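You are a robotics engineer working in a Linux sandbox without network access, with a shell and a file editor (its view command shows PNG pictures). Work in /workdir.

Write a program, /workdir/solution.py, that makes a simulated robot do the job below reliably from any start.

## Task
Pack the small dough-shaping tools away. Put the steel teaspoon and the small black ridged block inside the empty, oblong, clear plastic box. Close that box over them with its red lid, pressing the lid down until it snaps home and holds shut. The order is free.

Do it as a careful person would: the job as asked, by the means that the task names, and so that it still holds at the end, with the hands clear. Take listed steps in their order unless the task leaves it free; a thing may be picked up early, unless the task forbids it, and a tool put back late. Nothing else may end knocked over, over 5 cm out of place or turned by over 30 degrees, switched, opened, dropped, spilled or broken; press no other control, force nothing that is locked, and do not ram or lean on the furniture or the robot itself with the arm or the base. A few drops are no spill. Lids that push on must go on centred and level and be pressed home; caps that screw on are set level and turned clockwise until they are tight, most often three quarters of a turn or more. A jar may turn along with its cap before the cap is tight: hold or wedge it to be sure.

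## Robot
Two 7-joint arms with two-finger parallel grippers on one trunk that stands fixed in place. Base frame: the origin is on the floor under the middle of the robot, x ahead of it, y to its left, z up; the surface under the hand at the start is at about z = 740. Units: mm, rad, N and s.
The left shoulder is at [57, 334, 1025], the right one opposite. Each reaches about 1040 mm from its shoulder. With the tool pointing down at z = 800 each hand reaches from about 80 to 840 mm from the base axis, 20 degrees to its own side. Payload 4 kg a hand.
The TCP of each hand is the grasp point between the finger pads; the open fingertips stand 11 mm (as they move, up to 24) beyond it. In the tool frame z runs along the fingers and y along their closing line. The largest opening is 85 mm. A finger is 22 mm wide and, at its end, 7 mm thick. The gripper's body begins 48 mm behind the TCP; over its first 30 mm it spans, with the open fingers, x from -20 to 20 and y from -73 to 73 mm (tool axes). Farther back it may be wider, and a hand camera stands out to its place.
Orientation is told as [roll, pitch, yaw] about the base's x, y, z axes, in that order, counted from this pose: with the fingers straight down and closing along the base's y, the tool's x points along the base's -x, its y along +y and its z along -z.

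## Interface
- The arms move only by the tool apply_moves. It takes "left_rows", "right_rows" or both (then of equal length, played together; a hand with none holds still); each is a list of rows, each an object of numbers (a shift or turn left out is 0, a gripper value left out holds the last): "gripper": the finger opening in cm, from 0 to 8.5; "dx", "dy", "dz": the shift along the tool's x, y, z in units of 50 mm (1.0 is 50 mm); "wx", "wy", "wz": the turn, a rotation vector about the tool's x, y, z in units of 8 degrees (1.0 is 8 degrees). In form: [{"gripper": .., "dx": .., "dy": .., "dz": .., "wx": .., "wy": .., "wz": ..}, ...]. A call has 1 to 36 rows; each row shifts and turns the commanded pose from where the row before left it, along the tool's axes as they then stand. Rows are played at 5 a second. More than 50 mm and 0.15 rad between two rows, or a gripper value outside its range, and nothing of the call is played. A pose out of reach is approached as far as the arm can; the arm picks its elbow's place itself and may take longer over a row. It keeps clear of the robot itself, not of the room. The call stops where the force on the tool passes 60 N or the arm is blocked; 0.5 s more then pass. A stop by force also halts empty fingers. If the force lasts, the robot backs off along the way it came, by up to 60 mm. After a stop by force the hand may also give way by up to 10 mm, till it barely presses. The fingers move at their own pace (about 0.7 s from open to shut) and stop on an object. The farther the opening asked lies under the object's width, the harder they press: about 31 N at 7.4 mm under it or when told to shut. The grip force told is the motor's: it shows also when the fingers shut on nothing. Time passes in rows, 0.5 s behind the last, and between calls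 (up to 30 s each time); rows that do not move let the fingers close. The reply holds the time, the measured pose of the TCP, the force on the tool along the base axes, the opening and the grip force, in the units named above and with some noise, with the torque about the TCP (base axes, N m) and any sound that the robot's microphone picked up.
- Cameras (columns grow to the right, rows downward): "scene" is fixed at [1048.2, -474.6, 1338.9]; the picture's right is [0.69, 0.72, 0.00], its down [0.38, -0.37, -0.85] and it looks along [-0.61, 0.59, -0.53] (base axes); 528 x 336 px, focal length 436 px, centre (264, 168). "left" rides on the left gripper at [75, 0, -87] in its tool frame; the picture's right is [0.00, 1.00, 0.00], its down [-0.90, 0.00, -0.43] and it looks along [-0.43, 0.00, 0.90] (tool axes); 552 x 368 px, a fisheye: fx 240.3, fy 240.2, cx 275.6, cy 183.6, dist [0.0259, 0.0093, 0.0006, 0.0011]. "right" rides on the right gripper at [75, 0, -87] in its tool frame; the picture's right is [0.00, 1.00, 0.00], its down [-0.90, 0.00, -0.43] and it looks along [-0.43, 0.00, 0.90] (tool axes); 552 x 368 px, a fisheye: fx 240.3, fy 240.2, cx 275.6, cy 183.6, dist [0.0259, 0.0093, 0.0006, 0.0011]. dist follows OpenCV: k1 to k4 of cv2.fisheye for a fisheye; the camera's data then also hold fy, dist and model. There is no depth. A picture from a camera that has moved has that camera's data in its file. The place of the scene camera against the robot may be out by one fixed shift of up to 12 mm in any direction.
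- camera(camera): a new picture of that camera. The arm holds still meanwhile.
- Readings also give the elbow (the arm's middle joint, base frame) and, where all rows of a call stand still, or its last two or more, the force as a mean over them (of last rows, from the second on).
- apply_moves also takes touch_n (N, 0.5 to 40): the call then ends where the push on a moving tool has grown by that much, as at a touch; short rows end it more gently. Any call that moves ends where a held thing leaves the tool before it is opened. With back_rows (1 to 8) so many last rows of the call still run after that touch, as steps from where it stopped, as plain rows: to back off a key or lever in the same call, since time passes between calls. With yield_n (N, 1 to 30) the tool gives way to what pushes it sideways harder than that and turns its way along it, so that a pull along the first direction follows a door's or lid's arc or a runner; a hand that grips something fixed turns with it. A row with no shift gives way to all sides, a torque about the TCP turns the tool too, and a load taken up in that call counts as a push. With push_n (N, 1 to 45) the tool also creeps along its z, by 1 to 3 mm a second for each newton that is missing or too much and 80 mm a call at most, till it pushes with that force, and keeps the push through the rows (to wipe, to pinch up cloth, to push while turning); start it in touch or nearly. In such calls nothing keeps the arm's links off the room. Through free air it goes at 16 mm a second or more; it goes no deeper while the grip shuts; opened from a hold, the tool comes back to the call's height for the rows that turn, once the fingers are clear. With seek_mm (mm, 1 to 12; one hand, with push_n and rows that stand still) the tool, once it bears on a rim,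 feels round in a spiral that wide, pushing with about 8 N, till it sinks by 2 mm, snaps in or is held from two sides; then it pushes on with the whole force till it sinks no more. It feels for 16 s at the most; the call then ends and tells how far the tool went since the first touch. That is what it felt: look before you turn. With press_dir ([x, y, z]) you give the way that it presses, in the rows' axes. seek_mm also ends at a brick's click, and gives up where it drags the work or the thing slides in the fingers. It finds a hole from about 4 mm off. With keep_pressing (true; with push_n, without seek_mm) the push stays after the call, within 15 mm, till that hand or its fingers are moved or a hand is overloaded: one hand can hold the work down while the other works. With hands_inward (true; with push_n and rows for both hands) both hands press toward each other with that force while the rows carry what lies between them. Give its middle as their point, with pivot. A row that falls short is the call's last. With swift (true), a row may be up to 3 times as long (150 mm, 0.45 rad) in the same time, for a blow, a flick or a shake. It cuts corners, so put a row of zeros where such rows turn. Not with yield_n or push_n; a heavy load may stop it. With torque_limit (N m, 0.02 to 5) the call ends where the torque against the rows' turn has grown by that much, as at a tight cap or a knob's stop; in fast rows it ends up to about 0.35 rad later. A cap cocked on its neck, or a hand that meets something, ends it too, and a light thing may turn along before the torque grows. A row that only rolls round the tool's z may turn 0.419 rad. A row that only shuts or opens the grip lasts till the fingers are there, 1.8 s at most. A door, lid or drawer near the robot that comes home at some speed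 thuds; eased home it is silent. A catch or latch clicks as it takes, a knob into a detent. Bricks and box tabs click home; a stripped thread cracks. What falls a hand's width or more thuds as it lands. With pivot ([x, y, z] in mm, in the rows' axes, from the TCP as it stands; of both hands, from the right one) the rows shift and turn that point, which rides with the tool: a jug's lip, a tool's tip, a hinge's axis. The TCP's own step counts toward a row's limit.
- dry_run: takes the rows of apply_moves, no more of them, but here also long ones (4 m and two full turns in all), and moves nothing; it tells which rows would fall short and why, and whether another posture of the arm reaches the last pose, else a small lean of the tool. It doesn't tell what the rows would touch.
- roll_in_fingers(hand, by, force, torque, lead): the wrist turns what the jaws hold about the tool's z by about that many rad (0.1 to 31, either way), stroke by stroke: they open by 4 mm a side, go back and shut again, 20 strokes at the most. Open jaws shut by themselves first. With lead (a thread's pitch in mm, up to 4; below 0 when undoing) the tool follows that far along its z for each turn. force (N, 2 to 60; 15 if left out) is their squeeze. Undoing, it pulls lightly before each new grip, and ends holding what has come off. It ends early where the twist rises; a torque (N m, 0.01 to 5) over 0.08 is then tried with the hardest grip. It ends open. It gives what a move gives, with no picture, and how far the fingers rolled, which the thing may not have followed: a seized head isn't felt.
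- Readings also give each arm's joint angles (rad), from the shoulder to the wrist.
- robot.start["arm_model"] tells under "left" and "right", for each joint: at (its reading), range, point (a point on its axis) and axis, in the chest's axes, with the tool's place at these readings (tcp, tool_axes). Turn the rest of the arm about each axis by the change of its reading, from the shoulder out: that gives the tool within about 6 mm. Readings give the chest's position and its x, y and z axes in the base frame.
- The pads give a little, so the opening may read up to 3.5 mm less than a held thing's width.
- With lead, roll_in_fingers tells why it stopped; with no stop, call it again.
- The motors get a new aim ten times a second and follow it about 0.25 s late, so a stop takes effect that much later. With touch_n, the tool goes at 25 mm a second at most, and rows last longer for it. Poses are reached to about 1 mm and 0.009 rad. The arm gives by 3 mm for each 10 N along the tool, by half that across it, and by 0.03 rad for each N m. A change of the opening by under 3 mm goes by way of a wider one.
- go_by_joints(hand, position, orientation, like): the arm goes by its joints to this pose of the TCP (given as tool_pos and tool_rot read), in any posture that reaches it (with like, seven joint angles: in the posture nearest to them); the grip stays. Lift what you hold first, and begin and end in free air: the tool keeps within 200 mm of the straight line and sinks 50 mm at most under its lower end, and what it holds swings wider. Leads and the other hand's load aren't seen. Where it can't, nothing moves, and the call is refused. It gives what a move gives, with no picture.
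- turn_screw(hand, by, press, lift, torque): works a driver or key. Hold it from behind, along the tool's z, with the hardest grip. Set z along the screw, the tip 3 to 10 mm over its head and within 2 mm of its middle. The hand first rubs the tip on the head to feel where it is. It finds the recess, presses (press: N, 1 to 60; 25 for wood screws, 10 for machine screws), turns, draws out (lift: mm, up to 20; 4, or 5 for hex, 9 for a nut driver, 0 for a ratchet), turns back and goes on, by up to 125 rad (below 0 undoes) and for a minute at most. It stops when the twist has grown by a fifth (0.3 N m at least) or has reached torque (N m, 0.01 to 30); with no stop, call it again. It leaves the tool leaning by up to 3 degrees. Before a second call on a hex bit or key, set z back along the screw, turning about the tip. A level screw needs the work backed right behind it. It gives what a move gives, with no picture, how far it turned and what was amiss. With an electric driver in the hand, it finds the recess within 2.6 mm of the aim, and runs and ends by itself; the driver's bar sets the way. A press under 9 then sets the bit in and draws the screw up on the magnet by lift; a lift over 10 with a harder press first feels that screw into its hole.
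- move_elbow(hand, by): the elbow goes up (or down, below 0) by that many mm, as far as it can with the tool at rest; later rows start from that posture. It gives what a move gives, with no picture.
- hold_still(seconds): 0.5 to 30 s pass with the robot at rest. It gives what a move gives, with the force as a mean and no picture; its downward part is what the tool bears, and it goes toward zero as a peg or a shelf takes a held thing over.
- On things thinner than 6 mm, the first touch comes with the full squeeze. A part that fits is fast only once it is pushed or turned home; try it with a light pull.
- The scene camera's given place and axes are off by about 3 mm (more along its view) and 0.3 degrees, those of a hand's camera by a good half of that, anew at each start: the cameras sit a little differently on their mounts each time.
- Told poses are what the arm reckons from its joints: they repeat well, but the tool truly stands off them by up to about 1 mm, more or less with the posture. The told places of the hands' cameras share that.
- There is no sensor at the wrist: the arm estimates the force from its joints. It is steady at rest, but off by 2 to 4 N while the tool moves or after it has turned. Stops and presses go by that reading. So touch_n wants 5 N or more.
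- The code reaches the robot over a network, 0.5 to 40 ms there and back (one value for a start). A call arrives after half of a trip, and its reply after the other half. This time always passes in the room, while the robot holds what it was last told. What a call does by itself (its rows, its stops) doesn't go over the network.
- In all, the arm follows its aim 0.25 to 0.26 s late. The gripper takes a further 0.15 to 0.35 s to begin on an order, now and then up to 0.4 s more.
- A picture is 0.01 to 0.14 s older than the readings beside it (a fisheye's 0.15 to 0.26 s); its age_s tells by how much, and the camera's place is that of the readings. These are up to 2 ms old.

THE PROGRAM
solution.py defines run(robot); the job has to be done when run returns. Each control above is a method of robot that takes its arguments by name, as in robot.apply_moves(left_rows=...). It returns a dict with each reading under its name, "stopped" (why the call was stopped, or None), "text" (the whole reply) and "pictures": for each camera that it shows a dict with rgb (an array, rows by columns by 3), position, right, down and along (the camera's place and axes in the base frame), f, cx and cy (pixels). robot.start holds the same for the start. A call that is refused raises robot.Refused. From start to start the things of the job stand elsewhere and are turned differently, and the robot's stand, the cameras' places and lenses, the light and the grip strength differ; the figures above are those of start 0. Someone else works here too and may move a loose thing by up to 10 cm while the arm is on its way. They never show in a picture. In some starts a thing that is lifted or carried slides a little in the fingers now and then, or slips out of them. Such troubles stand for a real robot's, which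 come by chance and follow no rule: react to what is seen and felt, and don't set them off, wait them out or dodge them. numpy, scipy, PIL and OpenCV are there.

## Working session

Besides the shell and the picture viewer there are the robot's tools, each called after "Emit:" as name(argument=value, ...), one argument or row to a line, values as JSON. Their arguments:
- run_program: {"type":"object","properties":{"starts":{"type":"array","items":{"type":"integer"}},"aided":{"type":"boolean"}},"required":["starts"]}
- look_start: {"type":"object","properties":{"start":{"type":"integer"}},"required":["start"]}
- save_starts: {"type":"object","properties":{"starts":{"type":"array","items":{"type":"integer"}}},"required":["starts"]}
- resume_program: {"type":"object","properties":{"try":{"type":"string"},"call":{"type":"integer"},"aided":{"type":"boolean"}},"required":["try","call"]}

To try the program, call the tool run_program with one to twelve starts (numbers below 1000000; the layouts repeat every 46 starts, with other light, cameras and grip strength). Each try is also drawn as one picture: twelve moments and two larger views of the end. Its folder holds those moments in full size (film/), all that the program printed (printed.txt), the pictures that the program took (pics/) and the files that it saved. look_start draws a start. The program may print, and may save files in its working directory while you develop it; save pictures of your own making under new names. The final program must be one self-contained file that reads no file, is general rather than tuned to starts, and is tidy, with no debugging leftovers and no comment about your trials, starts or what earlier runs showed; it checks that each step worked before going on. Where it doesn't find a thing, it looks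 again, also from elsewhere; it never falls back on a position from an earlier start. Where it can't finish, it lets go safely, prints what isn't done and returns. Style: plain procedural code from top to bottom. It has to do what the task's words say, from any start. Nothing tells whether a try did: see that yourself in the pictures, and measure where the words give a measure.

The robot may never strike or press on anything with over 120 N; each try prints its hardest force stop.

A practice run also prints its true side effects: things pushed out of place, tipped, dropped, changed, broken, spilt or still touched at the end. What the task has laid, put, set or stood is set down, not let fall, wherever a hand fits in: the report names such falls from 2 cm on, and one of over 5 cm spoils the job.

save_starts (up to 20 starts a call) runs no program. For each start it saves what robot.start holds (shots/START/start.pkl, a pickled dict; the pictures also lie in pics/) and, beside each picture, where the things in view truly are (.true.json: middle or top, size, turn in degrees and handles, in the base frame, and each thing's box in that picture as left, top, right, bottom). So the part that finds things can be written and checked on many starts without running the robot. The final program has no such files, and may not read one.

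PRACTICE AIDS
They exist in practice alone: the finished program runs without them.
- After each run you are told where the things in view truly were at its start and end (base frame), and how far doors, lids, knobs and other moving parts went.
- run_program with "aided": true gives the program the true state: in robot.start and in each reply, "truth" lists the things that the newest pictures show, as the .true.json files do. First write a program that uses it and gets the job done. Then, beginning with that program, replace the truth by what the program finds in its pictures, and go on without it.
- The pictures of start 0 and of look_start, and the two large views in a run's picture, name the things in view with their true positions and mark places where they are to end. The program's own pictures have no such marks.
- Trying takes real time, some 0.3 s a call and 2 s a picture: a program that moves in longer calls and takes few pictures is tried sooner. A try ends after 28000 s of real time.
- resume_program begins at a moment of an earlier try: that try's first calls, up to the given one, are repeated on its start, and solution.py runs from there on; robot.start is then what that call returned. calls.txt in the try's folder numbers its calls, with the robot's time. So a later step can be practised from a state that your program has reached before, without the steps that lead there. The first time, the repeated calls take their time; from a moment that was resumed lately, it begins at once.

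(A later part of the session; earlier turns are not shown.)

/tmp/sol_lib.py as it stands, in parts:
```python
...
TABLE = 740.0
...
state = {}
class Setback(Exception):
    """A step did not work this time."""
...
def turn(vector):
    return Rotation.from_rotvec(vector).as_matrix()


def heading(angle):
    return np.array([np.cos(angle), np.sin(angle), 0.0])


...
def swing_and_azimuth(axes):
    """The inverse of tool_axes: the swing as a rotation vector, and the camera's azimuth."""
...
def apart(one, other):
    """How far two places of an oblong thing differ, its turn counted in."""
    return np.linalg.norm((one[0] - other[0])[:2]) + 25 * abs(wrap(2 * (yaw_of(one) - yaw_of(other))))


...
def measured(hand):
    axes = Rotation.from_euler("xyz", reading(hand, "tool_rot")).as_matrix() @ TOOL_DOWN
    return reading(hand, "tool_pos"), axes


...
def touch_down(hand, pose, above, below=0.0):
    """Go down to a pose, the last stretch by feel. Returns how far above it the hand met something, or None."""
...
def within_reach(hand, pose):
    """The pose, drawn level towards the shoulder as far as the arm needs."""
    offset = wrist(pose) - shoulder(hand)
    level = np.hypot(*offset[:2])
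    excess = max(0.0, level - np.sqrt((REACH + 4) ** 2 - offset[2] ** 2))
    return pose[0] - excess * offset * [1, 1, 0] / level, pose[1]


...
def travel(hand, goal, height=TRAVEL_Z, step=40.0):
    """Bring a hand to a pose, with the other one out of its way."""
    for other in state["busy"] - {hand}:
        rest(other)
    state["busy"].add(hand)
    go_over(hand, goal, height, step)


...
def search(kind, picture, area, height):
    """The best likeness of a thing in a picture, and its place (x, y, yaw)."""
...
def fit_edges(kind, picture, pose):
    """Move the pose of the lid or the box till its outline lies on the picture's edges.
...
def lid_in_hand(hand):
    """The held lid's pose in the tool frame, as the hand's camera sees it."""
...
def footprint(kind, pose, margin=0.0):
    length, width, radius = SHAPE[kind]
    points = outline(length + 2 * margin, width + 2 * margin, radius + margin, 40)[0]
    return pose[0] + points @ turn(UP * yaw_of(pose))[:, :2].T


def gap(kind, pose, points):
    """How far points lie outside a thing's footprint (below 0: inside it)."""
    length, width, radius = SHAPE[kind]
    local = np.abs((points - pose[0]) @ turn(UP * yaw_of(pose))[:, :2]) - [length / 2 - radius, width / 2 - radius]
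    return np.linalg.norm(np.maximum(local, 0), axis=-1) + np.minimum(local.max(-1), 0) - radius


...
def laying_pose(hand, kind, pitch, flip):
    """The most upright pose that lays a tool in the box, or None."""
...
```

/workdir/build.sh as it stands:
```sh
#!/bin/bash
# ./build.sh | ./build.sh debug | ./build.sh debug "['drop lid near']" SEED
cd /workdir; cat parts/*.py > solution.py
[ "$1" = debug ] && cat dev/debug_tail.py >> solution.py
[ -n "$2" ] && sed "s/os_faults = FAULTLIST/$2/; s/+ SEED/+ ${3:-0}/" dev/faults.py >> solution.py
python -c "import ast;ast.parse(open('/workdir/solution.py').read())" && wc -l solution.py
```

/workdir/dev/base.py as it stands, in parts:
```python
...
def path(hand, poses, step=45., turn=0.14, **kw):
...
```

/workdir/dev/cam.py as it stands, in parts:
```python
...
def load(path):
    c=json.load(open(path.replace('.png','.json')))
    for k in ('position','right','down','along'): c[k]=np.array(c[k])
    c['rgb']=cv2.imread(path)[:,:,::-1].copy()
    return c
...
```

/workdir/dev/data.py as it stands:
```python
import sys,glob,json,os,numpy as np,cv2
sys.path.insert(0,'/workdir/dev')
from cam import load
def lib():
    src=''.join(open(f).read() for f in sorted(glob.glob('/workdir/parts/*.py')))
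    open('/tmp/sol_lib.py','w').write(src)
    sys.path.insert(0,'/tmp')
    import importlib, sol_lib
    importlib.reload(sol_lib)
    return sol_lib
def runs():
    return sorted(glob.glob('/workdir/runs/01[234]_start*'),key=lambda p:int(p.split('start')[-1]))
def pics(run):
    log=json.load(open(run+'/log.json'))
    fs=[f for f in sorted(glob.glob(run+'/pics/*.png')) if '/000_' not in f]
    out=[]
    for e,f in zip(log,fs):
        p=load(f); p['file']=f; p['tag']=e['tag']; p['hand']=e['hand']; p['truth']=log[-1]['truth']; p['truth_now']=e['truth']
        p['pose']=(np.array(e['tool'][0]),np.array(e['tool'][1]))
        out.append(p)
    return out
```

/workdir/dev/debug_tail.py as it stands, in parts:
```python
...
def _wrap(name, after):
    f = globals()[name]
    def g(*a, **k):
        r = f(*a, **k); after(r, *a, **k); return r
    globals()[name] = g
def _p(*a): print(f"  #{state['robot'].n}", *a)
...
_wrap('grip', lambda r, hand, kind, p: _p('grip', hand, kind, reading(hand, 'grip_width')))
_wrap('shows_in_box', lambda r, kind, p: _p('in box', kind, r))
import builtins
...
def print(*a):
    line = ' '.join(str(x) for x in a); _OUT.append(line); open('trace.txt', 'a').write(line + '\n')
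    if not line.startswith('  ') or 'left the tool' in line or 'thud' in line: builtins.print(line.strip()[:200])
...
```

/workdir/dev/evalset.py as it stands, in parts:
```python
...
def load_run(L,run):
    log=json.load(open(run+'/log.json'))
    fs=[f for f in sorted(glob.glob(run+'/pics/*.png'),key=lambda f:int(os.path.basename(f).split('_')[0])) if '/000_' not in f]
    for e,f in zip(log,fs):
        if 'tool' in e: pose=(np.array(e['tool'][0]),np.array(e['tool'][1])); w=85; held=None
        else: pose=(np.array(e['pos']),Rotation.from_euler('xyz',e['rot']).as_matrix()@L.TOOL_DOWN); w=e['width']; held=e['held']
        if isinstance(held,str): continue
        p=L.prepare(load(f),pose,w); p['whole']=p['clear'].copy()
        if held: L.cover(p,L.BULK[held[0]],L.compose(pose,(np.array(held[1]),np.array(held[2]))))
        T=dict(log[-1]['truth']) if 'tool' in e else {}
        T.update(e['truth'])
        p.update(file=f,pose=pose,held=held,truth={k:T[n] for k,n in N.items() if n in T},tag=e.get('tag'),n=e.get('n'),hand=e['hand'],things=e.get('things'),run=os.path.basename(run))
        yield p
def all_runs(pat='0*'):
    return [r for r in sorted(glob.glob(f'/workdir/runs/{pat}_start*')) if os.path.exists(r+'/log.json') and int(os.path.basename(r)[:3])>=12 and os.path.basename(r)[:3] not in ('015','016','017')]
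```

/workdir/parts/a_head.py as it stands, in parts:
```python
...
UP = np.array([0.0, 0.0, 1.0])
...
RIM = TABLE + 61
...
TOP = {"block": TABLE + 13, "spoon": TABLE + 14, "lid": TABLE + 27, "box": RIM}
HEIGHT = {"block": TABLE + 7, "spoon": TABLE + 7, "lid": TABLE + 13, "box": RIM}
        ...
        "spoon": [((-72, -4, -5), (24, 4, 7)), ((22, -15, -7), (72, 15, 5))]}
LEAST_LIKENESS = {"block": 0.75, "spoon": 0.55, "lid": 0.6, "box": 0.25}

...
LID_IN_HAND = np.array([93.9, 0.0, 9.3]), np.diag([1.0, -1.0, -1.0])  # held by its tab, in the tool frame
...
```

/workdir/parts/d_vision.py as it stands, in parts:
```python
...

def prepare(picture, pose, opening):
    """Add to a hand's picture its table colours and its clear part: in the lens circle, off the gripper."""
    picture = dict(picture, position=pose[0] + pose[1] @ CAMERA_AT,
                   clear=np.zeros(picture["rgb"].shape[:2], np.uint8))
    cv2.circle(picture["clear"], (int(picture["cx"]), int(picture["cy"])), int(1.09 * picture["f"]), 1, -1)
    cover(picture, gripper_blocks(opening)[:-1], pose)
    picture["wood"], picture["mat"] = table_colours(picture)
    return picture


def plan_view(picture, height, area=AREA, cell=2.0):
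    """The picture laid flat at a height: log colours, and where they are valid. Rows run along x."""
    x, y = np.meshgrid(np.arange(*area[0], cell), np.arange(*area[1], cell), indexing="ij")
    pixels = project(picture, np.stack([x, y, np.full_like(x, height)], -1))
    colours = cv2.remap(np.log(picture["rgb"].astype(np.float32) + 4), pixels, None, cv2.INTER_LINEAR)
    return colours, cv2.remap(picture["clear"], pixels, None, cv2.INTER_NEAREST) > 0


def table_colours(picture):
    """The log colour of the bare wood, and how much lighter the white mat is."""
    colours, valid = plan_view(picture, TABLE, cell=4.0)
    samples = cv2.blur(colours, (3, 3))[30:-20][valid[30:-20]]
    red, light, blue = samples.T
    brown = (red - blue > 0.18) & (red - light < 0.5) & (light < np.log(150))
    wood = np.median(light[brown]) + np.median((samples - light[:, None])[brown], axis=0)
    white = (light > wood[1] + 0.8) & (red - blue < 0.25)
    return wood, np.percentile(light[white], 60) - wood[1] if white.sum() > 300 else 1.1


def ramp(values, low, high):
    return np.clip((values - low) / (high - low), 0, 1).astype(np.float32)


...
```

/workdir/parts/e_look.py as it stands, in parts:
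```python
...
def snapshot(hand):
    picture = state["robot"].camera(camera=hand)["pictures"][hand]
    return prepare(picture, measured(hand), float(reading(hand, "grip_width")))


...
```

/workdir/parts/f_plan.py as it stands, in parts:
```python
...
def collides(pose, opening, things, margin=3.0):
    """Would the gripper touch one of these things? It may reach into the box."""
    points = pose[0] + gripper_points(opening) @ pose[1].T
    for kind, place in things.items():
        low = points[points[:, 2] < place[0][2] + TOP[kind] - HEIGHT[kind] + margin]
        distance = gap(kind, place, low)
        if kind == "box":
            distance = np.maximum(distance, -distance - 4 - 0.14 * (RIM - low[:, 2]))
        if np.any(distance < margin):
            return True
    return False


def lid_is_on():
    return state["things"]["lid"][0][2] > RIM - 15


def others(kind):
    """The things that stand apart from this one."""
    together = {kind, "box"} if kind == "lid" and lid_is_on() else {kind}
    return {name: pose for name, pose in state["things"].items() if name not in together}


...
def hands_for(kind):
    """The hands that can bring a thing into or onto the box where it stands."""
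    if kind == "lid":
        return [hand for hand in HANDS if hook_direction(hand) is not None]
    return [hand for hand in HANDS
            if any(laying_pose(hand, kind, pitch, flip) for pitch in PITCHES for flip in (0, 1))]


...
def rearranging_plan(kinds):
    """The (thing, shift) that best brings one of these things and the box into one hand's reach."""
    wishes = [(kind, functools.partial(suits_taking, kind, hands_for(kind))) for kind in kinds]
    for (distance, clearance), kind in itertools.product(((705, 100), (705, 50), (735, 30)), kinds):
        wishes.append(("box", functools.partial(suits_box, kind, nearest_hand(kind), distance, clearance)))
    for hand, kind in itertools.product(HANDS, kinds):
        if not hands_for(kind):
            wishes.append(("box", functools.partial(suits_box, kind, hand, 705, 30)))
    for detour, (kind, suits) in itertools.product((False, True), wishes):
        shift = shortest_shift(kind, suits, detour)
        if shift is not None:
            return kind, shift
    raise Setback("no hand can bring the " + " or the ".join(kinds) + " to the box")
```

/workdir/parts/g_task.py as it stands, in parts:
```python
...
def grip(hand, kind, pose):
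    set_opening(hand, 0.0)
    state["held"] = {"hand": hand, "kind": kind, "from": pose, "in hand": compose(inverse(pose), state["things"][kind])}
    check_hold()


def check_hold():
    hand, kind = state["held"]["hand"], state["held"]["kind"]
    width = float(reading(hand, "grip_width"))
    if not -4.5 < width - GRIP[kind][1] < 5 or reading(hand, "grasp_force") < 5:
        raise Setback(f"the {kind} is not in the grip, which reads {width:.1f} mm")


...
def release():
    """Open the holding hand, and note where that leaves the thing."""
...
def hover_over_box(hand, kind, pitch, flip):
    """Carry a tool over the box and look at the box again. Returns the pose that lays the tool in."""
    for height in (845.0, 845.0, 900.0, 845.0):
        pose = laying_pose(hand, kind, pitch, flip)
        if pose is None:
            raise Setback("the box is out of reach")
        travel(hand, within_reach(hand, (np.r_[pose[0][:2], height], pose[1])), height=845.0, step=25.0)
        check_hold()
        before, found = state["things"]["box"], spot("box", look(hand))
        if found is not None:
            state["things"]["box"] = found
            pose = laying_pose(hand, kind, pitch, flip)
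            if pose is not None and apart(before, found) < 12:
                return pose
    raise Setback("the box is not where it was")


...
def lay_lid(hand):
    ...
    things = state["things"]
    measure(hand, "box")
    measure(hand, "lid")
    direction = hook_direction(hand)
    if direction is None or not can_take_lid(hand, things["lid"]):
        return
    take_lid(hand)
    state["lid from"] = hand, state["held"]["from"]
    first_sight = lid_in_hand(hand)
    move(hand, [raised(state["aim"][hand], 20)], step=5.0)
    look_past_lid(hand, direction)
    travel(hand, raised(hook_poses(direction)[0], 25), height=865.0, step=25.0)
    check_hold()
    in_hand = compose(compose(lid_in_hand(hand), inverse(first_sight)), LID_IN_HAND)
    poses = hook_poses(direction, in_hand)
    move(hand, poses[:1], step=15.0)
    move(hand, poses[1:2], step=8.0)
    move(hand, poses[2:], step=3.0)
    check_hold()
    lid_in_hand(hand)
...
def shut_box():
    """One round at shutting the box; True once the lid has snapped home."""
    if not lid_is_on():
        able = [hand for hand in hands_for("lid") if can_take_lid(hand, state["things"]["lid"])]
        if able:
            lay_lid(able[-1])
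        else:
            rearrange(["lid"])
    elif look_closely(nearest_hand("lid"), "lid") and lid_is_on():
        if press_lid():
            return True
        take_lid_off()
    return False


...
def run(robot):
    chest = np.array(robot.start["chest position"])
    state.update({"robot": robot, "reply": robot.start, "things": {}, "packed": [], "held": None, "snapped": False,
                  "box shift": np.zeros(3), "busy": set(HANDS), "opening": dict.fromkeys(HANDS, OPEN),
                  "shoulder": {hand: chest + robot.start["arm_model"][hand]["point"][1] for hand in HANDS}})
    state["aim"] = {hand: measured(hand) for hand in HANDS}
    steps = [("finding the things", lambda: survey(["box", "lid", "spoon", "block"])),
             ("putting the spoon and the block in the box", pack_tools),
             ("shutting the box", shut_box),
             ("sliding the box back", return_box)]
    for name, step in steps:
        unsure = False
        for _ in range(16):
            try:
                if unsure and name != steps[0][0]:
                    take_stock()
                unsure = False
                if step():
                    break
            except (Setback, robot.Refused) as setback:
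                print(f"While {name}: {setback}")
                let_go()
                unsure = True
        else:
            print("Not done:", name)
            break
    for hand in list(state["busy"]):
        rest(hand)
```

View /tmp/m.png

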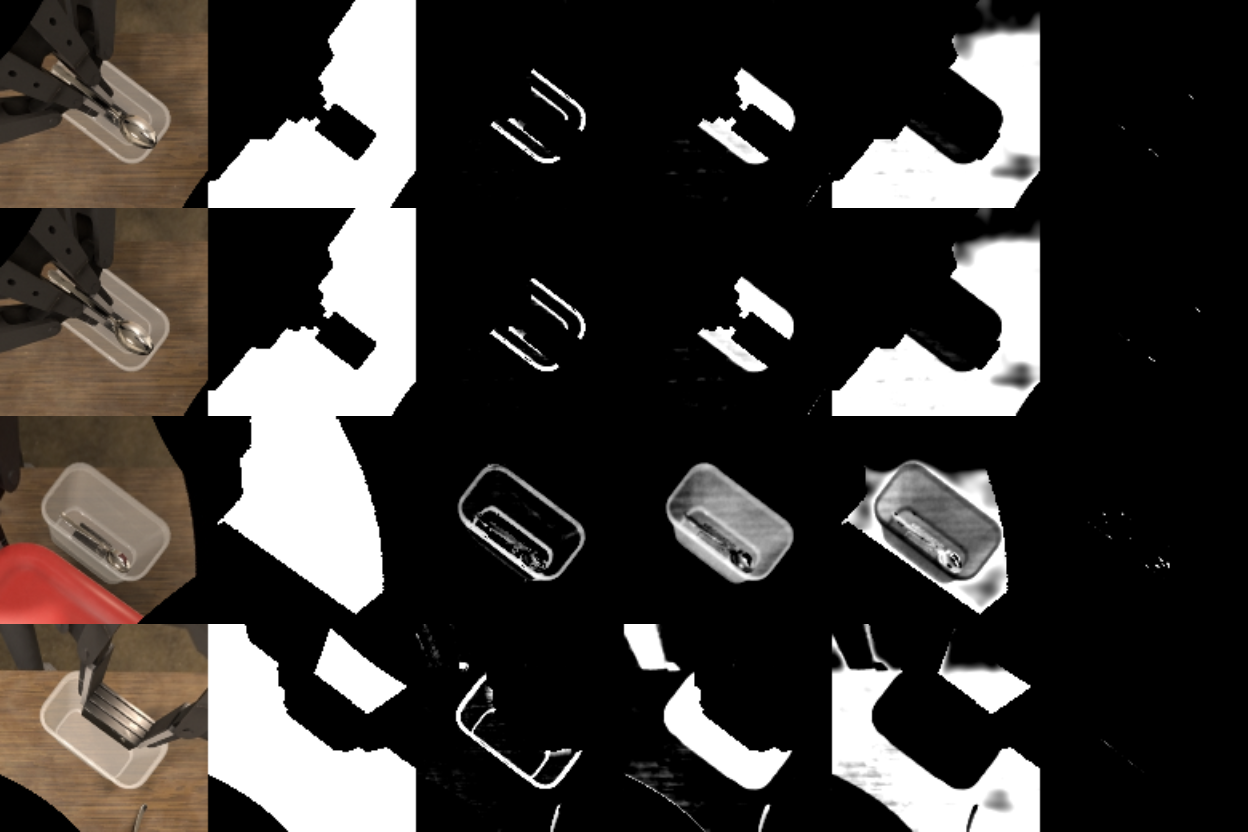

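```bash
cd /workdir && cat > /tmp/t.py <<'EOF'
import sys; sys.path.insert(0,'/workdir/dev')
from evalset import *
L=lib()
for r in all_runs('027')[:12]:
    o={'left':[],'right':[]}
    for p in load_run(L,r): o[p['hand']].append((p['wood'][0]-p['wood'][2],p['wood'][0]-p['wood'][1],p['wood'][1]))
    for h in o:
        a=np.array(o[h]); print(r[-11:],h,len(a),'r-b first3',np.round(a[:3,0],2),'all min/med/max',np.round([a[:,0].min(),np.median(a[:,0]),a[:,0].max()],2),'r-g',np.round([a[:,1].min(),np.median(a[:,1]),a[:,1].max()],2),'light',np.round([a[:,2].min(),a[:,2].max()],2))
EOF
python /tmp/t.py; grep -h -A2 "in hand" runs/02[67]_*/trace.txt | grep "spot box" | awk '{print $4}' | sort | uniq -c
```

```text
027_start18 left 6 r-b first3 [0.38 0.38 0.37] all min/med/max [0.37 0.39 0.39] r-g [0.13 0.13 0.14] light [3.99 4.52]
027_start18 right 30 r-b first3 [0.38 0.38 0.38] all min/med/max [0.35 0.38 0.41] r-g [0.15 0.16 0.17] light [4.28 4.54]
027_start19 left 17 r-b first3 [0.49 0.49 0.49] all min/med/max [0.46 0.49 0.51] r-g [0.22 0.23 0.24] light [4.15 4.9 ]
027_start19 right 18 r-b first3 [0.44 0.43 0.43] all min/med/max [0.42 0.44 0.46] r-g [0.17 0.17 0.18] light [4.22 4.6 ]
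027_start20 left 15 r-b first3 [0.35 0.35 0.35] all min/med/max [0.34 0.37 0.37] r-g [0.15 0.16 0.17] light [4.22 4.56]
027_start20 right 17 r-b first3 [0.28 0.28 0.28] all min/med/max [0.26 0.27 0.3 ] r-g [0.09 0.09 0.1 ] light [4.28 4.45]
027_start21 left 85 r-b first3 [0.49 0.5  0.49] all min/med/max [0.47 0.51 0.53] r-g [0.19 0.21 0.21] light [4.23 4.66]
027_start21 right 9 r-b first3 [0.49 0.49 0.49] all min/med/max [0.47 0.49 0.51] r-g [0.22 0.22 0.23] light [4.3  4.57]
027_start22 left 28 r-b first3 [0.33 0.33 0.32] all min/med/max [0.31 0.33 0.35] r-g [0.13 0.13 0.14] light [4.12 4.56]
027_start22 right 8 r-b first3 [0.27 0.26 0.27] all min/med/max [0.26 0.27 0.28] r-g [0.09 0.09 0.1 ] light [4.38 4.54]
027_start23 left 59 r-b first3 [0.55 0.55 0.54] all min/med/max [0.39 0.54 0.57] r-g [0.18 0.24 0.25] light [4.22 4.86]
027_start23 right 10 r-b first3 [0.5  0.5  0.49] all min/med/max [0.49 0.51 0.52] r-g [0.21 0.21 0.22] light [4.36 4.63]
027_start24 left 42 r-b first3 [0.6  0.59 0.59] all min/med/max [0.39 0.59 0.63] r-g [0.19 0.27 0.28] light [4.15 4.56]
027_start24 right 5 r-b first3 [0.56 0.55 0.53] all min/med/max [0.53 0.56 0.57] r-g [0.24 0.25 0.25] light [4.21 4.42]
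027_start26 left 23 r-b first3 [0.48 0.49 0.48] all min/med/max [0.45 0.49 0.5 ] r-g [0.16 0.17 0.18] light [4.24 4.5 ]
027_start26 right 21 r-b first3 [0.34 0.34 0.34] all min/med/max [0.33 0.34 0.36] r-g [0.09 0.09 0.1 ] light [4.33 4.57]
027_start27 left 18 r-b first3 [0.42 0.43 0.43] all min/med/max [0.42 0.43 0.44] r-g [0.15 0.17 0.17] light [4.08 4.85]
027_start27 right 70 r-b first3 [0.43 0.44 0.43] all min/med/max [0.42 0.45 0.46] r-g [0.17 0.18 0.19] light [4.44 4.73]
027_start28 left 34 r-b first3 [0.42 0.43 0.43] all min/med/max [0.41 0.44 0.47] r-g [0.15 0.17 0.19] light [4.43 4.88]
027_start28 right 6 r-b first3 [0.44 0.46 0.45] all min/med/max [0.44 0.46 0.47] r-g [0.17 0.18 0.18] light [4.45 4.69]
027_start29 left 11 r-b first3 [0.38 0.38 0.37] all min/med/max [0.36 0.38 0.39] r-g [0.14 0.14 0.15] light [4.26 4.65]
027_start29 right 31 r-b first3 [0.32 0.32 0.32] all min/med/max [0.3  0.32 0.35] r-g [0.14 0.15 0.16] light [4.11 4.31]
027_start46 left 15 r-b first3 [0.42 0.42 0.43] all min/med/max [0.4  0.43 0.44] r-g [0.18 0.18 0.19] light [4.33 4.6 ]
027_start46 right 18 r-b first3 [0.45 0.44 0.44] all min/med/max [0.42 0.44 0.48] r-g [0.18 0.18 0.19] light [4.17 4.4 ]
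      2 None
     29 at
```

```bash
cd /workdir && python - <<'EOF'
import re
p='parts/d_vision.py'; s=open(p).read()
s=s.replace('''def prepare(picture, pose, opening):''','''def prepare(hand, picture, pose, opening):''')
s=s.replace('''table_colours(picture)
    return picture''','''table_colours(hand, picture)
    return picture''')
old=s[s.index('def table_colours'):s.index('def ramp')]
new='''def table_colours(hand, picture):
    """The log colour of the bare wood, and how much lighter the white mat is.

    A camera's exposure varies but its tint does not, so the wood is known by its tint in the first, wide view.
    """
    colours, valid = plan_view(picture, TABLE, cell=4.0)
    samples = cv2.blur(colours, (3, 3))[30:-20][valid[30:-20]]
    red, light, blue = samples.T
    tints = samples - light[:, None]
    if hand not in state["tint"]:
        state["tint"][hand] = np.median(tints[(red - blue > 0.1) & (red - light < 0.5) & (light < np.log(150))], axis=0)
    unlike = np.linalg.norm(tints - state["tint"][hand], axis=1)
    brown = unlike < unlike.min() + 0.1
    wood = np.median(light[brown]) + np.median(tints[brown], axis=0)
    white = (light > wood[1] + 0.8) & (red - blue < 0.25)
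    return wood, np.percentile(light[white], 60) - wood[1] if white.sum() > 300 else 1.1


'''
s=s.replace(old,new); open(p,'w').write(s)
p='parts/e_look.py'; s=open(p).read()
s=s.replace("prepare(picture, measured(hand)","prepare(hand, picture, measured(hand)"); open(p,'w').write(s)
p='parts/g_task.py'; s=open(p).read()
s=s.replace('''"box shift": np.zeros(3), "busy"''','''"tint": {}, "box shift": np.zeros(3), "busy"''')
s=s.replace('''    for height in (845.0, 845.0, 900.0, 845.0):
        pose = laying_pose(hand, kind, pitch, flip)
        if pose is None:
            raise Setback("the box is out of reach")
        travel(hand, within_reach(hand, (np.r_[pose[0][:2], height], pose[1])), height=845.0, step=25.0)
''','''    for back, height in ((25, 845), (40, 885), (55, 945), (40, 885)):
        pose = laying_pose(hand, kind, pitch, flip)
        if pose is None:
            raise Setback("the box is out of reach")
        behind = pose[0] - back * heading(swing_and_azimuth(pose[1])[1])
        travel(hand, within_reach(hand, (np.r_[behind[:2], height], pose[1])), height=845.0, step=25.0)
''')
open(p,'w').write(s)
p='dev/evalset.py'; s=open(p).read()
s=s.replace("    log=json.load(open(run+'/log.json'))","    log=json.load(open(run+'/log.json')); L.state['tint']={}")
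s=s.replace("L.prepare(load(f)","L.prepare(e['hand'],load(f)"); open(p,'w').write(s)
EOF
python /tmp/t.py | cut -c1-140; python dev/t_boxloc.py '02[67]' | grep -v "'lid') 0.00"; cat dev/t_tool.py dev/t_lid.py | head -70
```

```text
027_start18 left 6 r-b first3 [0.38 0.38 0.38] all min/med/max [0.38 0.39 0.39] r-g [0.13 0.13 0.14] light [3.99 4.52]
027_start18 right 30 r-b first3 [0.38 0.38 0.38] all min/med/max [0.36 0.38 0.41] r-g [0.15 0.16 0.17] light [4.28 4.56]
027_start19 left 17 r-b first3 [0.49 0.5  0.49] all min/med/max [0.46 0.5  0.51] r-g [0.22 0.24 0.24] light [4.14 4.91]
027_start19 right 18 r-b first3 [0.44 0.43 0.43] all min/med/max [0.42 0.44 0.46] r-g [0.17 0.17 0.18] light [4.22 4.6 ]
027_start20 left 15 r-b first3 [0.35 0.35 0.35] all min/med/max [0.34 0.37 0.37] r-g [0.15 0.16 0.17] light [4.23 4.56]
027_start20 right 17 r-b first3 [0.28 0.28 0.28] all min/med/max [0.26 0.27 0.3 ] r-g [0.09 0.09 0.1 ] light [4.28 4.46]
027_start21 left 85 r-b first3 [0.5  0.51 0.5 ] all min/med/max [0.48 0.51 0.53] r-g [0.2  0.21 0.21] light [4.24 4.66]
027_start21 right 9 r-b first3 [0.49 0.5  0.49] all min/med/max [0.48 0.49 0.52] r-g [0.22 0.22 0.23] light [4.29 4.57]
027_start22 left 28 r-b first3 [0.33 0.33 0.32] all min/med/max [0.31 0.33 0.35] r-g [0.13 0.13 0.14] light [4.12 4.56]
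027_start22 right 8 r-b first3 [0.27 0.26 0.27] all min/med/max [0.26 0.27 0.28] r-g [0.09 0.09 0.1 ] light [4.39 4.54]
027_start23 left 59 r-b first3 [0.55 0.55 0.55] all min/med/max [0.53 0.55 0.58] r-g [0.23 0.24 0.25] light [4.21 4.87]
027_start23 right 10 r-b first3 [0.51 0.5  0.5 ] all min/med/max [0.5  0.51 0.52] r-g [0.21 0.21 0.22] light [4.35 4.63]
027_start24 left 42 r-b first3 [0.61 0.6  0.6 ] all min/med/max [0.58 0.61 0.63] r-g [0.27 0.28 0.28] light [4.14 4.54]
027_start24 right 5 r-b first3 [0.57 0.56 0.56] all min/med/max [0.56 0.56 0.57] r-g [0.25 0.25 0.25] light [4.19 4.42]
027_start26 left 23 r-b first3 [0.49 0.49 0.49] all min/med/max [0.47 0.5  0.5 ] r-g [0.16 0.17 0.18] light [4.24 4.51]
027_start26 right 21 r-b first3 [0.34 0.34 0.34] all min/med/max [0.33 0.34 0.37] r-g [0.09 0.09 0.1 ] light [4.33 4.57]
027_start27 left 18 r-b first3 [0.42 0.43 0.44] all min/med/max [0.42 0.44 0.44] r-g [0.15 0.17 0.17] light [4.08 4.85]
027_start27 right 70 r-b first3 [0.44 0.44 0.43] all min/med/max [0.42 0.45 0.46] r-g [0.17 0.18 0.19] light [4.43 4.73]
027_start28 left 34 r-b first3 [0.42 0.43 0.43] all min/med/max [0.42 0.44 0.47] r-g [0.16 0.17 0.19] light [4.43 4.89]
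027_start28 right 6 r-b first3 [0.44 0.46 0.45] all min/med/max [0.44 0.46 0.47] r-g [0.17 0.18 0.18] light [4.45 4.7 ]
027_start29 left 11 r-b first3 [0.38 0.38 0.37] all min/med/max [0.37 0.38 0.4 ] r-g [0.14 0.14 0.15] light [4.26 4.65]
027_start29 right 31 r-b first3 [0.32 0.32 0.32] all min/med/max [0.3  0.32 0.35] r-g [0.14 0.15 0.16] light [4.11 4.31]
027_start46 left 15 r-b first3 [0.42 0.42 0.43] all min/med/max [0.41 0.43 0.44] r-g [0.18 0.18 0.19] light [4.33 4.6 ]
027_start46 right 18 r-b first3 [0.45 0.44 0.44] all min/med/max [0.42 0.44 0.47] r-g [0.18 0.18 0.19] light [4.16 4.4 ]
block 36 median 1.9 max 3.5
spoon 44 median 2.0 max 41.5
lid 31 median 1.9 max 4.8
('027_start23', 61, 'spoon') 0.27 [ 8.8 13.3 -0.2]
('027_start23', 63, 'spoon') 0.22 None
('027_start23', 65, 'spoon') 0.29 [14.7 21.7 -0.1]
('027_start23', 67, 'spoon') 0.08 None
('027_start23', 92, 'spoon') 0.28 [10.4 15.5 -0.4]
('027_start23', 94, 'spoon') 0.20 None
('027_start23', 96, 'spoon') 0.25 [16.3 22.9 -0.2]
('027_start23', 98, 'spoon') 0.21 None
('027_start23', 123, 'spoon') 0.29 [ 9.5 14.2 -0.2]
('027_start23', 125, 'spoon') 0.22 None
('027_start23', 127, 'spoon') 0.28 [24.  33.8 -0.3]
('027_start23', 129, 'spoon') 0.09 None
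('027_start24', 90, 'lid') 0.06 None
('027_start24', 93, 'lid') 0.05 None
import sys,time; sys.path.insert(0,'/workdir/dev')
from evalset import *
from multiprocessing import Pool
import pickle
cv2.setNumThreads(1)
L=lib()
def job(r):
    out=[]; P=list(load_run(L,r)); edge=P[5]['truth']['lid']['centre'][0]-178 if 'lid' in P[5]['truth'] else P[-1]['truth']['lid']['centre'][0]-178
    L.near_edge=lambda:edge
    for p in P[:40]:
        T=p['truth']
        if p['held'] or not p['things'] or len(T)<4 or T['lid']['centre'][2]>780: continue
        L.state['things']={k:(np.r_[T[k]['centre'][:2],L.HEIGHT[k]],L.turn(L.UP*np.radians(T[k]['yaw']))) for k in ('box','lid')}
        for k in L.TOOLS:
            c=np.array(T[k]['centre']); inside=L.gap('box',L.state['things']['box'],c)<0 or k not in p['things']
            d=np.linalg.norm(p['position']-c)
            if d>320: continue
            area=((c[0]-220,c[0]+220),(c[1]-220,c[1]+220))
            sc,pl=L.search(k,p,area,747.); m=360 if k=='spoon' else 180
            e=np.full(3,999.) if pl is None else np.r_[(pl[:2]-c[:2])@L.turn(L.UP*np.radians(T[k]['yaw']))[:2,:2],(np.degrees(pl[2])-T[k]['yaw']+m/2)%m-m/2]
            seen=L.under(L.layers(p,747.,area),'seen',[np.r_[c[:2],np.radians(T[k]['yaw'])]],L.outline(L.SHAPE[k][0]+30,60,14)[0]).mean()
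            out.append(dict(id=p['run'][:3]+'_'+p['run'][9:]+':'+str(p['n']),k=k,sc=sc,e=e,inside=inside,d=d,seen=seen))
    return out
if __name__=='__main__':
    with Pool(2) as P: R=sum(P.map(job,all_runs(*sys.argv[1:]),1),[])
    for k in L.TOOLS:
        Q=[r for r in R if r['k']==k]; ok=lambda r:np.hypot(*r['e'][:2])<14 and abs(r['e'][2])<15
        f=lambda r:f"{r['id']} {r['sc']:.2f} {np.round(r['e'],0)}"
        print(k,len(Q),'false top:',' | '.join(f(r) for r in sorted((r for r in Q if not ok(r) or r['inside']),key=lambda r:-r['sc'])[:5]))
        C=[r for r in Q if not r['inside'] and r['d']<225 and r['seen']>0.98]
        print('  close low:',' | '.join(f(r) for r in sorted(C,key=lambda r:r['sc'])[:6]))
        E=np.array([r['e'] for r in C if ok(r)]); print('  n',len(C),'mean',E.mean(0).round(1),'sd',E.std(0).round(1),'max',np.abs(E).max(0).round(1))
import sys,time; sys.path.insert(0,'/workdir/dev')
from evalset import *
from multiprocessing import Pool
import pickle
cv2.setNumThreads(1)
L=lib()
def job(r):
    out=[]
    for p in load_run(L,r):
        t=p['truth'].get('lid')
        if t is None or (p['held'] and p['held'][0]=='lid'): continue
        c=np.array(t['centre'])
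        if c[2]>810: continue
        true=np.r_[c[:2],np.radians(t['yaw'])]
        L.state['things']={'lid':(c,L.turn(L.UP*true[2]))} if c[2]>780 else {}
        x,y,_=c
        area=((x-220,x+220),(y-220,y+220))
        v=L.layers(p,c[2]+4,area)
        seen=L.under(v,'seen',[true],L.outline(170,98,27)[0]).mean()
        if seen<0.3: continue
        sc,pose=L.locate('lid',p,area)
        e=np.full(4,999.) if pose is None else np.r_[pose[0]-c,(np.degrees(L.yaw_of(pose))-t['yaw']+180)%360-180]
        out.append(dict(run=p['run'],file=p['file'],seen=seen,sc=sc,e=e,d=np.linalg.norm(p['position']-c),tag=p['tag'],n=p['n'],hand=p['hand'],z=c[2]))
    return out
if __name__=='__main__':
    with Pool(2) as P: R=sum(P.map(job,all_runs(*sys.argv[1:]),1),[])
    pickle.dump(R,open('/tmp/RL.pkl','wb'))
    f=lambda r:f"{r['file'][14:]} sc {r['sc']:.2f} seen {r['seen']:.2f} d {r['d']:.0f} e {np.round(r['e'],1)} {r['tag']}"
    close=[r for r in R if r['d']<260 and r['seen']>0.8]
    print(len(R),len(close))
    print('close low'); [print('  ',f(r)) for r in sorted(close,key=lambda r:r['sc'])[:6]]
    print('close bad'); [print('  ',f(r)) for r in close if np.hypot(*r['e'][:2])>5 or abs(r['e'][3])>2 or abs(r['e'][2])>10]
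    far=[r for r in R if r['seen']>0.95 and r['d']>=260]
    print('far missed',sum(r['e'][0]>900 for r in far),'of',len(far),'flipped',sum(90<abs(r['e'][3])<200 for r in far),'wrong z',sum(10<abs(r['e'][2])<200 for r in far))
    good=np.array([r['e'] for r in close if r['e'][0]<900 and abs(r['e'][3])<5])
    print('close rms',np.sqrt((good**2).mean(0)).round(2))
    pairs=[(a['e']+b['e'])/2 for a,b in zip(close,close[1:]) if a['run']==b['run'] and a['hand']==b['hand'] and a['tag'] and a['tag'].startswith('lid') and b['tag'] and b['tag'].startswith('lid') and max(a['e'][0],b['e'][0])<900]
    print('pairs',len(pairs),np.sqrt((np.array(pairs)**2).mean(0)).round(2),np.abs(pairs).max(0).round(1)) if pairs else print({r['tag'] for r in R})
```

```bash
cd /workdir && cat > /tmp/t2.py <<'EOF'
import sys; sys.path.insert(0,'/workdir/dev')
from evalset import *
L=lib(); L.state['things']={}
for r in all_runs('027'):
    for p in load_run(L,r):
        t=p['truth'].get('lid'); b=p['truth'].get('box')
        if not t or p['held'] or t['tilt']<8: continue
        x,y,z=t['centre']
        if np.linalg.norm(p['position']-t['centre'])>300: continue
        area=((x-220,x+220),(y-220,y+220))
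        sc,pl,h=max((L.search('lid',p,area,h+4)+(h,) for h in (753,801)),key=lambda f:f[0])
        if pl is None: continue
        pose,share=L.fit_edges('lid',p,(np.r_[pl[:2],h],L.turn(L.UP*pl[2])))
        box=(np.array(b['centre']),L.turn(L.UP*np.radians(b['yaw'])))
        print(p['run'],p['n'],'true',t['centre'],t['yaw'],t['tilt'],'| sc %.2f h %d share %.2f'%(sc,h,share),np.round(pose[0]),'tilt %.0f'%np.degrees(np.arccos(pose[1][2,2])),'gap %.0f'%L.gap('box',box,L.footprint('lid',pose)).min())
EOF
python /tmp/t2.py | awk 'NR%2==1' | head -60
```

```text
027_start18 88 true [717.0, -64.0, 808.0] 14.0 12 | sc 1.00 h 801 share 0.87 [715. -63. 807.] tilt 13 gap -5
027_start18 102 true [716.0, -66.0, 808.0] 14.0 11 | sc 0.95 h 801 share 0.86 [716. -64. 806.] tilt 11 gap -7
027_start21 80 true [660.0, 159.0, 778.0] 82.0 40 | sc 0.25 h 753 share 0.00 [651. 172. 753.] tilt 0 gap -33
027_start21 84 true [660.0, 159.0, 778.0] 82.0 40 | sc 0.63 h 753 share 0.66 [659. 155. 774.] tilt 29 gap -23
027_start21 94 true [655.0, 161.0, 778.0] 85.0 40 | sc 0.58 h 753 share 0.82 [659. 160. 781.] tilt 39 gap -20
027_start21 98 true [655.0, 161.0, 778.0] 85.0 40 | sc 0.35 h 753 share 0.64 [659. 163. 780.] tilt 38 gap -19
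027_start21 102 true [655.0, 161.0, 778.0] 85.0 40 | sc 0.77 h 753 share 0.63 [652. 158. 767.] tilt 23 gap -24
027_start21 112 true [646.0, 159.0, 778.0] 85.0 40 | sc 0.61 h 753 share 0.69 [647. 157. 776.] tilt 36 gap -23
027_start21 116 true [646.0, 159.0, 778.0] 85.0 40 | sc 0.42 h 753 share 0.69 [650. 161. 778.] tilt 38 gap -19
027_start21 120 true [646.0, 159.0, 778.0] 85.0 40 | sc 0.77 h 753 share 0.63 [644. 157. 770.] tilt 26 gap -26
027_start21 130 true [640.0, 163.0, 778.0] 84.0 40 | sc 0.71 h 753 share 0.63 [637. 160. 767.] tilt 18 gap -26
027_start21 134 true [640.0, 163.0, 778.0] 84.0 40 | sc 0.55 h 753 share 0.43 [627. 170. 790.] tilt 37 gap -34
027_start21 144 true [638.0, 166.0, 778.0] 84.0 40 | sc 0.56 h 753 share 0.43 [621. 166. 771.] tilt 30 gap -39
027_start21 148 true [638.0, 166.0, 778.0] 84.0 40 | sc 0.34 h 753 share 0.66 [642. 168. 780.] tilt 38 gap -20
027_start21 152 true [638.0, 166.0, 778.0] 84.0 40 | sc 0.77 h 753 share 0.62 [636. 163. 768.] tilt 24 gap -26
027_start21 162 true [633.0, 170.0, 778.0] 84.0 40 | sc 0.74 h 753 share 0.64 [629. 168. 765.] tilt 17 gap -27
027_start21 166 true [633.0, 170.0, 778.0] 84.0 40 | sc 0.56 h 753 share 0.36 [614. 163. 749.] tilt 17 gap -38
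027_start21 176 true [630.0, 172.0, 778.0] 84.0 40 | sc 0.55 h 753 share 0.50 [611. 153. 743.] tilt 34 gap -38
027_start21 180 true [630.0, 172.0, 778.0] 84.0 40 | sc 0.36 h 753 share 0.47 [635. 156. 743.] tilt 26 gap -16
027_start21 184 true [630.0, 172.0, 778.0] 84.0 40 | sc 0.77 h 753 share 0.65 [628. 167. 771.] tilt 27 gap -25
027_start21 194 true [628.0, 174.0, 778.0] 85.0 40 | sc 0.77 h 753 share 0.63 [625. 170. 767.] tilt 23 gap -26
027_start21 198 true [628.0, 174.0, 778.0] 85.0 40 | sc 0.55 h 753 share 0.38 [612. 170. 755.] tilt 16 gap -35
027_start21 208 true [626.0, 175.0, 778.0] 85.0 40 | sc 0.56 h 753 share 0.38 [608. 164. 741.] tilt 39 gap -41
027_start21 212 true [626.0, 175.0, 778.0] 85.0 40 | sc 0.35 h 753 share 0.55 [631. 179. 775.] tilt 36 gap -19
027_start21 216 true [626.0, 175.0, 778.0] 85.0 40 | sc 0.77 h 753 share 0.63 [624. 172. 768.] tilt 24 gap -25
027_start21 226 true [618.0, 173.0, 778.0] 86.0 40 | sc 0.66 h 753 share 0.69 [619. 170. 775.] tilt 36 gap -21
027_start21 230 true [618.0, 173.0, 778.0] 86.0 40 | sc 0.56 h 753 share 0.44 [599. 155. 743.] tilt 31 gap -38
027_start21 240 true [611.0, 176.0, 778.0] 85.0 40 | sc 0.56 h 753 share 0.44 [591. 159. 742.] tilt 35 gap -39
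027_start21 244 true [611.0, 176.0, 778.0] 85.0 40 | sc 0.34 h 753 share 0.49 [616. 183. 771.] tilt 35 gap -19
027_start21 248 true [611.0, 176.0, 778.0] 85.0 40 | sc 0.78 h 753 share 0.62 [608. 173. 768.] tilt 24 gap -26
027_start21 258 true [603.0, 173.0, 778.0] 85.0 40 | sc 0.67 h 753 share 0.65 [601. 171. 769.] tilt 24 gap -26
027_start21 262 true [603.0, 173.0, 778.0] 85.0 40 | sc 0.55 h 753 share 0.47 [589. 156. 749.] tilt 39 gap -35
027_start21 272 true [596.0, 175.0, 778.0] 84.0 40 | sc 0.56 h 753 share 0.47 [575. 158. 742.] tilt 30 gap -41
027_start21 276 true [596.0, 175.0, 778.0] 84.0 40 | sc 0.33 h 753 share 0.00 [586. 188. 753.] tilt 0 gap -37
027_start21 280 true [596.0, 175.0, 778.0] 84.0 40 | sc 0.77 h 753 share 0.63 [594. 173. 768.] tilt 24 gap -25
027_start21 290 true [588.0, 174.0, 778.0] 85.0 40 | sc 0.67 h 753 share 0.63 [585. 171. 769.] tilt 26 gap -26
027_start21 294 true [588.0, 174.0, 778.0] 85.0 40 | sc 0.56 h 753 share 0.44 [571. 173. 773.] tilt 32 gap -40
027_start21 304 true [582.0, 176.0, 778.0] 84.0 40 | sc 0.56 h 753 share 0.41 [570. 183. 790.] tilt 34 gap -33
027_start21 308 true [582.0, 176.0, 778.0] 84.0 40 | sc 0.30 h 753 share 0.48 [589. 184. 770.] tilt 35 gap -18
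027_start21 312 true [582.0, 176.0, 778.0] 84.0 40 | sc 0.77 h 753 share 0.62 [580. 173. 766.] tilt 20 gap -25
027_start23 207 true [677.0, 278.0, 807.0] 51.0 10 | sc 0.60 h 801 share 0.82 [679. 279. 808.] tilt 10 gap -19
027_start23 211 true [677.0, 278.0, 807.0] 51.0 10 | sc 0.34 h 801 share 0.84 [678. 279. 808.] tilt 11 gap -19
027_start23 225 true [676.0, 278.0, 807.0] 50.0 10 | sc 1.00 h 801 share 0.86 [675. 279. 807.] tilt 11 gap -21
027_start24 99 true [689.0, 12.0, 788.0] -87.0 36 | sc 0.84 h 753 share 0.70 [686.  18. 777.] tilt 32 gap -33
027_start24 103 true [689.0, 12.0, 788.0] -87.0 36 | sc 0.84 h 753 share 0.68 [687.  17. 777.] tilt 32 gap -33
027_start24 114 true [691.0, 14.0, 778.0] -83.0 40 | sc 0.51 h 753 share 0.70 [690.  16. 773.] tilt 39 gap -20
027_start24 118 true [691.0, 14.0, 778.0] -83.0 40 | sc 0.48 h 753 share 0.36 [709.  17. 780.] tilt 15 gap -36
027_start27 130 true [675.0, -126.0, 778.0] -19.0 40 | sc 0.50 h 753 share 0.35 [ 685. -108.  777.] tilt 8 gap -39
027_start27 134 true [675.0, -126.0, 778.0] -19.0 40 | sc 0.53 h 753 share 0.37 [ 680. -110.  784.] tilt 16 gap -35
027_start27 152 true [675.0, -126.0, 778.0] -19.0 40 | sc 0.49 h 753 share 0.35 [ 677. -144.  773.] tilt 21 gap -10
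027_start27 162 true [675.0, -126.0, 778.0] -19.0 40 | sc 0.83 h 753 share 0.60 [ 678. -126.  762.] tilt 30 gap -20
027_start27 166 true [675.0, -126.0, 778.0] -19.0 40 | sc 0.62 h 753 share 0.64 [ 677. -128.  772.] tilt 37 gap -18
027_start27 176 true [682.0, -121.0, 778.0] -18.0 40 | sc 0.49 h 753 share 0.38 [ 682. -133.  772.] tilt 24 gap -11
027_start27 186 true [693.0, -108.0, 778.0] -16.0 40 | sc 0.73 h 753 share 0.66 [ 690. -108.  776.] tilt 38 gap -22
027_start27 190 true [693.0, -108.0, 778.0] -16.0 40 | sc 0.48 h 753 share 0.36 [ 696. -124.  775.] tilt 21 gap -14
027_start27 200 true [692.0, -108.0, 778.0] -16.0 40 | sc 0.84 h 753 share 0.61 [ 694. -108.  765.] tilt 31 gap -23
027_start27 204 true [692.0, -108.0, 778.0] -16.0 40 | sc 0.67 h 753 share 0.67 [ 693. -109.  773.] tilt 37 gap -22
027_start27 214 true [694.0, -102.0, 778.0] -17.0 40 | sc 0.49 h 753 share 0.35 [ 697. -117.  775.] tilt 21 gap -14
027_start27 224 true [694.0, -97.0, 778.0] -18.0 40 | sc 0.76 h 753 share 0.71 [694. -98. 776.] tilt 38 gap -22
027_start27 228 true [694.0, -97.0, 778.0] -18.0 40 | sc 0.65 h 753 share 0.63 [695. -99. 772.] tilt 36 gap -23
```

```bash
cd /workdir && python - <<'EOF'
def sub(p,*pairs):
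    s=open(p).read()
    for a,b in pairs:
        assert s.count(a)==1,(p,a,s.count(a))
        s=s.replace(a,b)
    open(p,'w').write(s)
sub('parts/a_head.py',('"lid": 0.6, "box"','"lid": 0.45, "box"'))
sub('parts/f_plan.py',
('''        low = points[points[:, 2] < place[0][2] + TOP[kind] - HEIGHT[kind] + margin]
''','''        top = RIM + 12 if kind == "lid" and lid_leans() else place[0][2] + TOP[kind] - HEIGHT[kind]
        low = points[points[:, 2] < top + margin]
'''),
('''def others(kind):''','''def lid_leans():
    """Has the lid come to lean against the box?"""
    things = state["things"]
    return not lid_is_on() and gap("box", things["box"], footprint("lid", things["lid"])).min() < -8


def others(kind):'''),
('''hands_for(kind))) for kind in kinds]
''','''hands_for(kind))) for kind in kinds
              if not (kind == "lid" and lid_leans())]
'''))
sub('parts/g_task.py',
('''    first_sight = lid_in_hand(hand)
''','''    first_sight = lid_in_hand(hand)
    if apart(first_sight, LID_IN_HAND) > 8:
        raise Setback("the fingers hold the lid askew")
'''),
('''    check_hold()
    lid_in_hand(hand)
    if touch_down(hand, poses[-1], 0, 12) is None:
        raise Setback("the box is not under the lid")
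    lid_in_hand(hand)
    release()
    things["lid"] = things["box"][0] + 7 * heading(direction), turn(UP * direction)
''','''    check_hold()
    height = touch_down(hand, poses[-1], 0, 12)
    if height is None or height > 3:
        raise Setback("the lid does not sit on the box")
    release()
    pushed = 7 * heading(direction)  # the hook takes the box along a little
    state["box shift"] += pushed
    things["lid"] = things["box"][0] + pushed, turn(UP * direction)
'''),
('''        if able:
''','''        if able and not lid_leans():
'''))
sub('dev/debug_tail.py',("_wrap('shows_in_box'","_wrap('shut_box', lambda r: lid_leans() and _p('LEANS'))\n_wrap('shows_in_box'"))
EOF
grep -h "in hand" runs/02[67]_*/trace.txt | awk '{print}' | sed 's/.*in hand \[\([^]]*\)\] \[\([^]]*\)\].*/\1 \2/' | python -c "
import sys,numpy as np
a=np.array([[float(v) for v in l.replace('-',' -').split()] for l in sys.stdin]); print(len(a),a.min(0),a.max(0),np.median(a,0))"
./build.sh debug "['drop block near','drop spoon near','drop block far','drop lid near']" 1
```

```text
107 [89.7 -3.1  3.5 -1.3 -6.3 -0.7] [96.2  2.2 21.3  2.   4.8  0.8] [92.8 -0.4  9.5  0.3  0.3  0. ]
1338 solution.py
```

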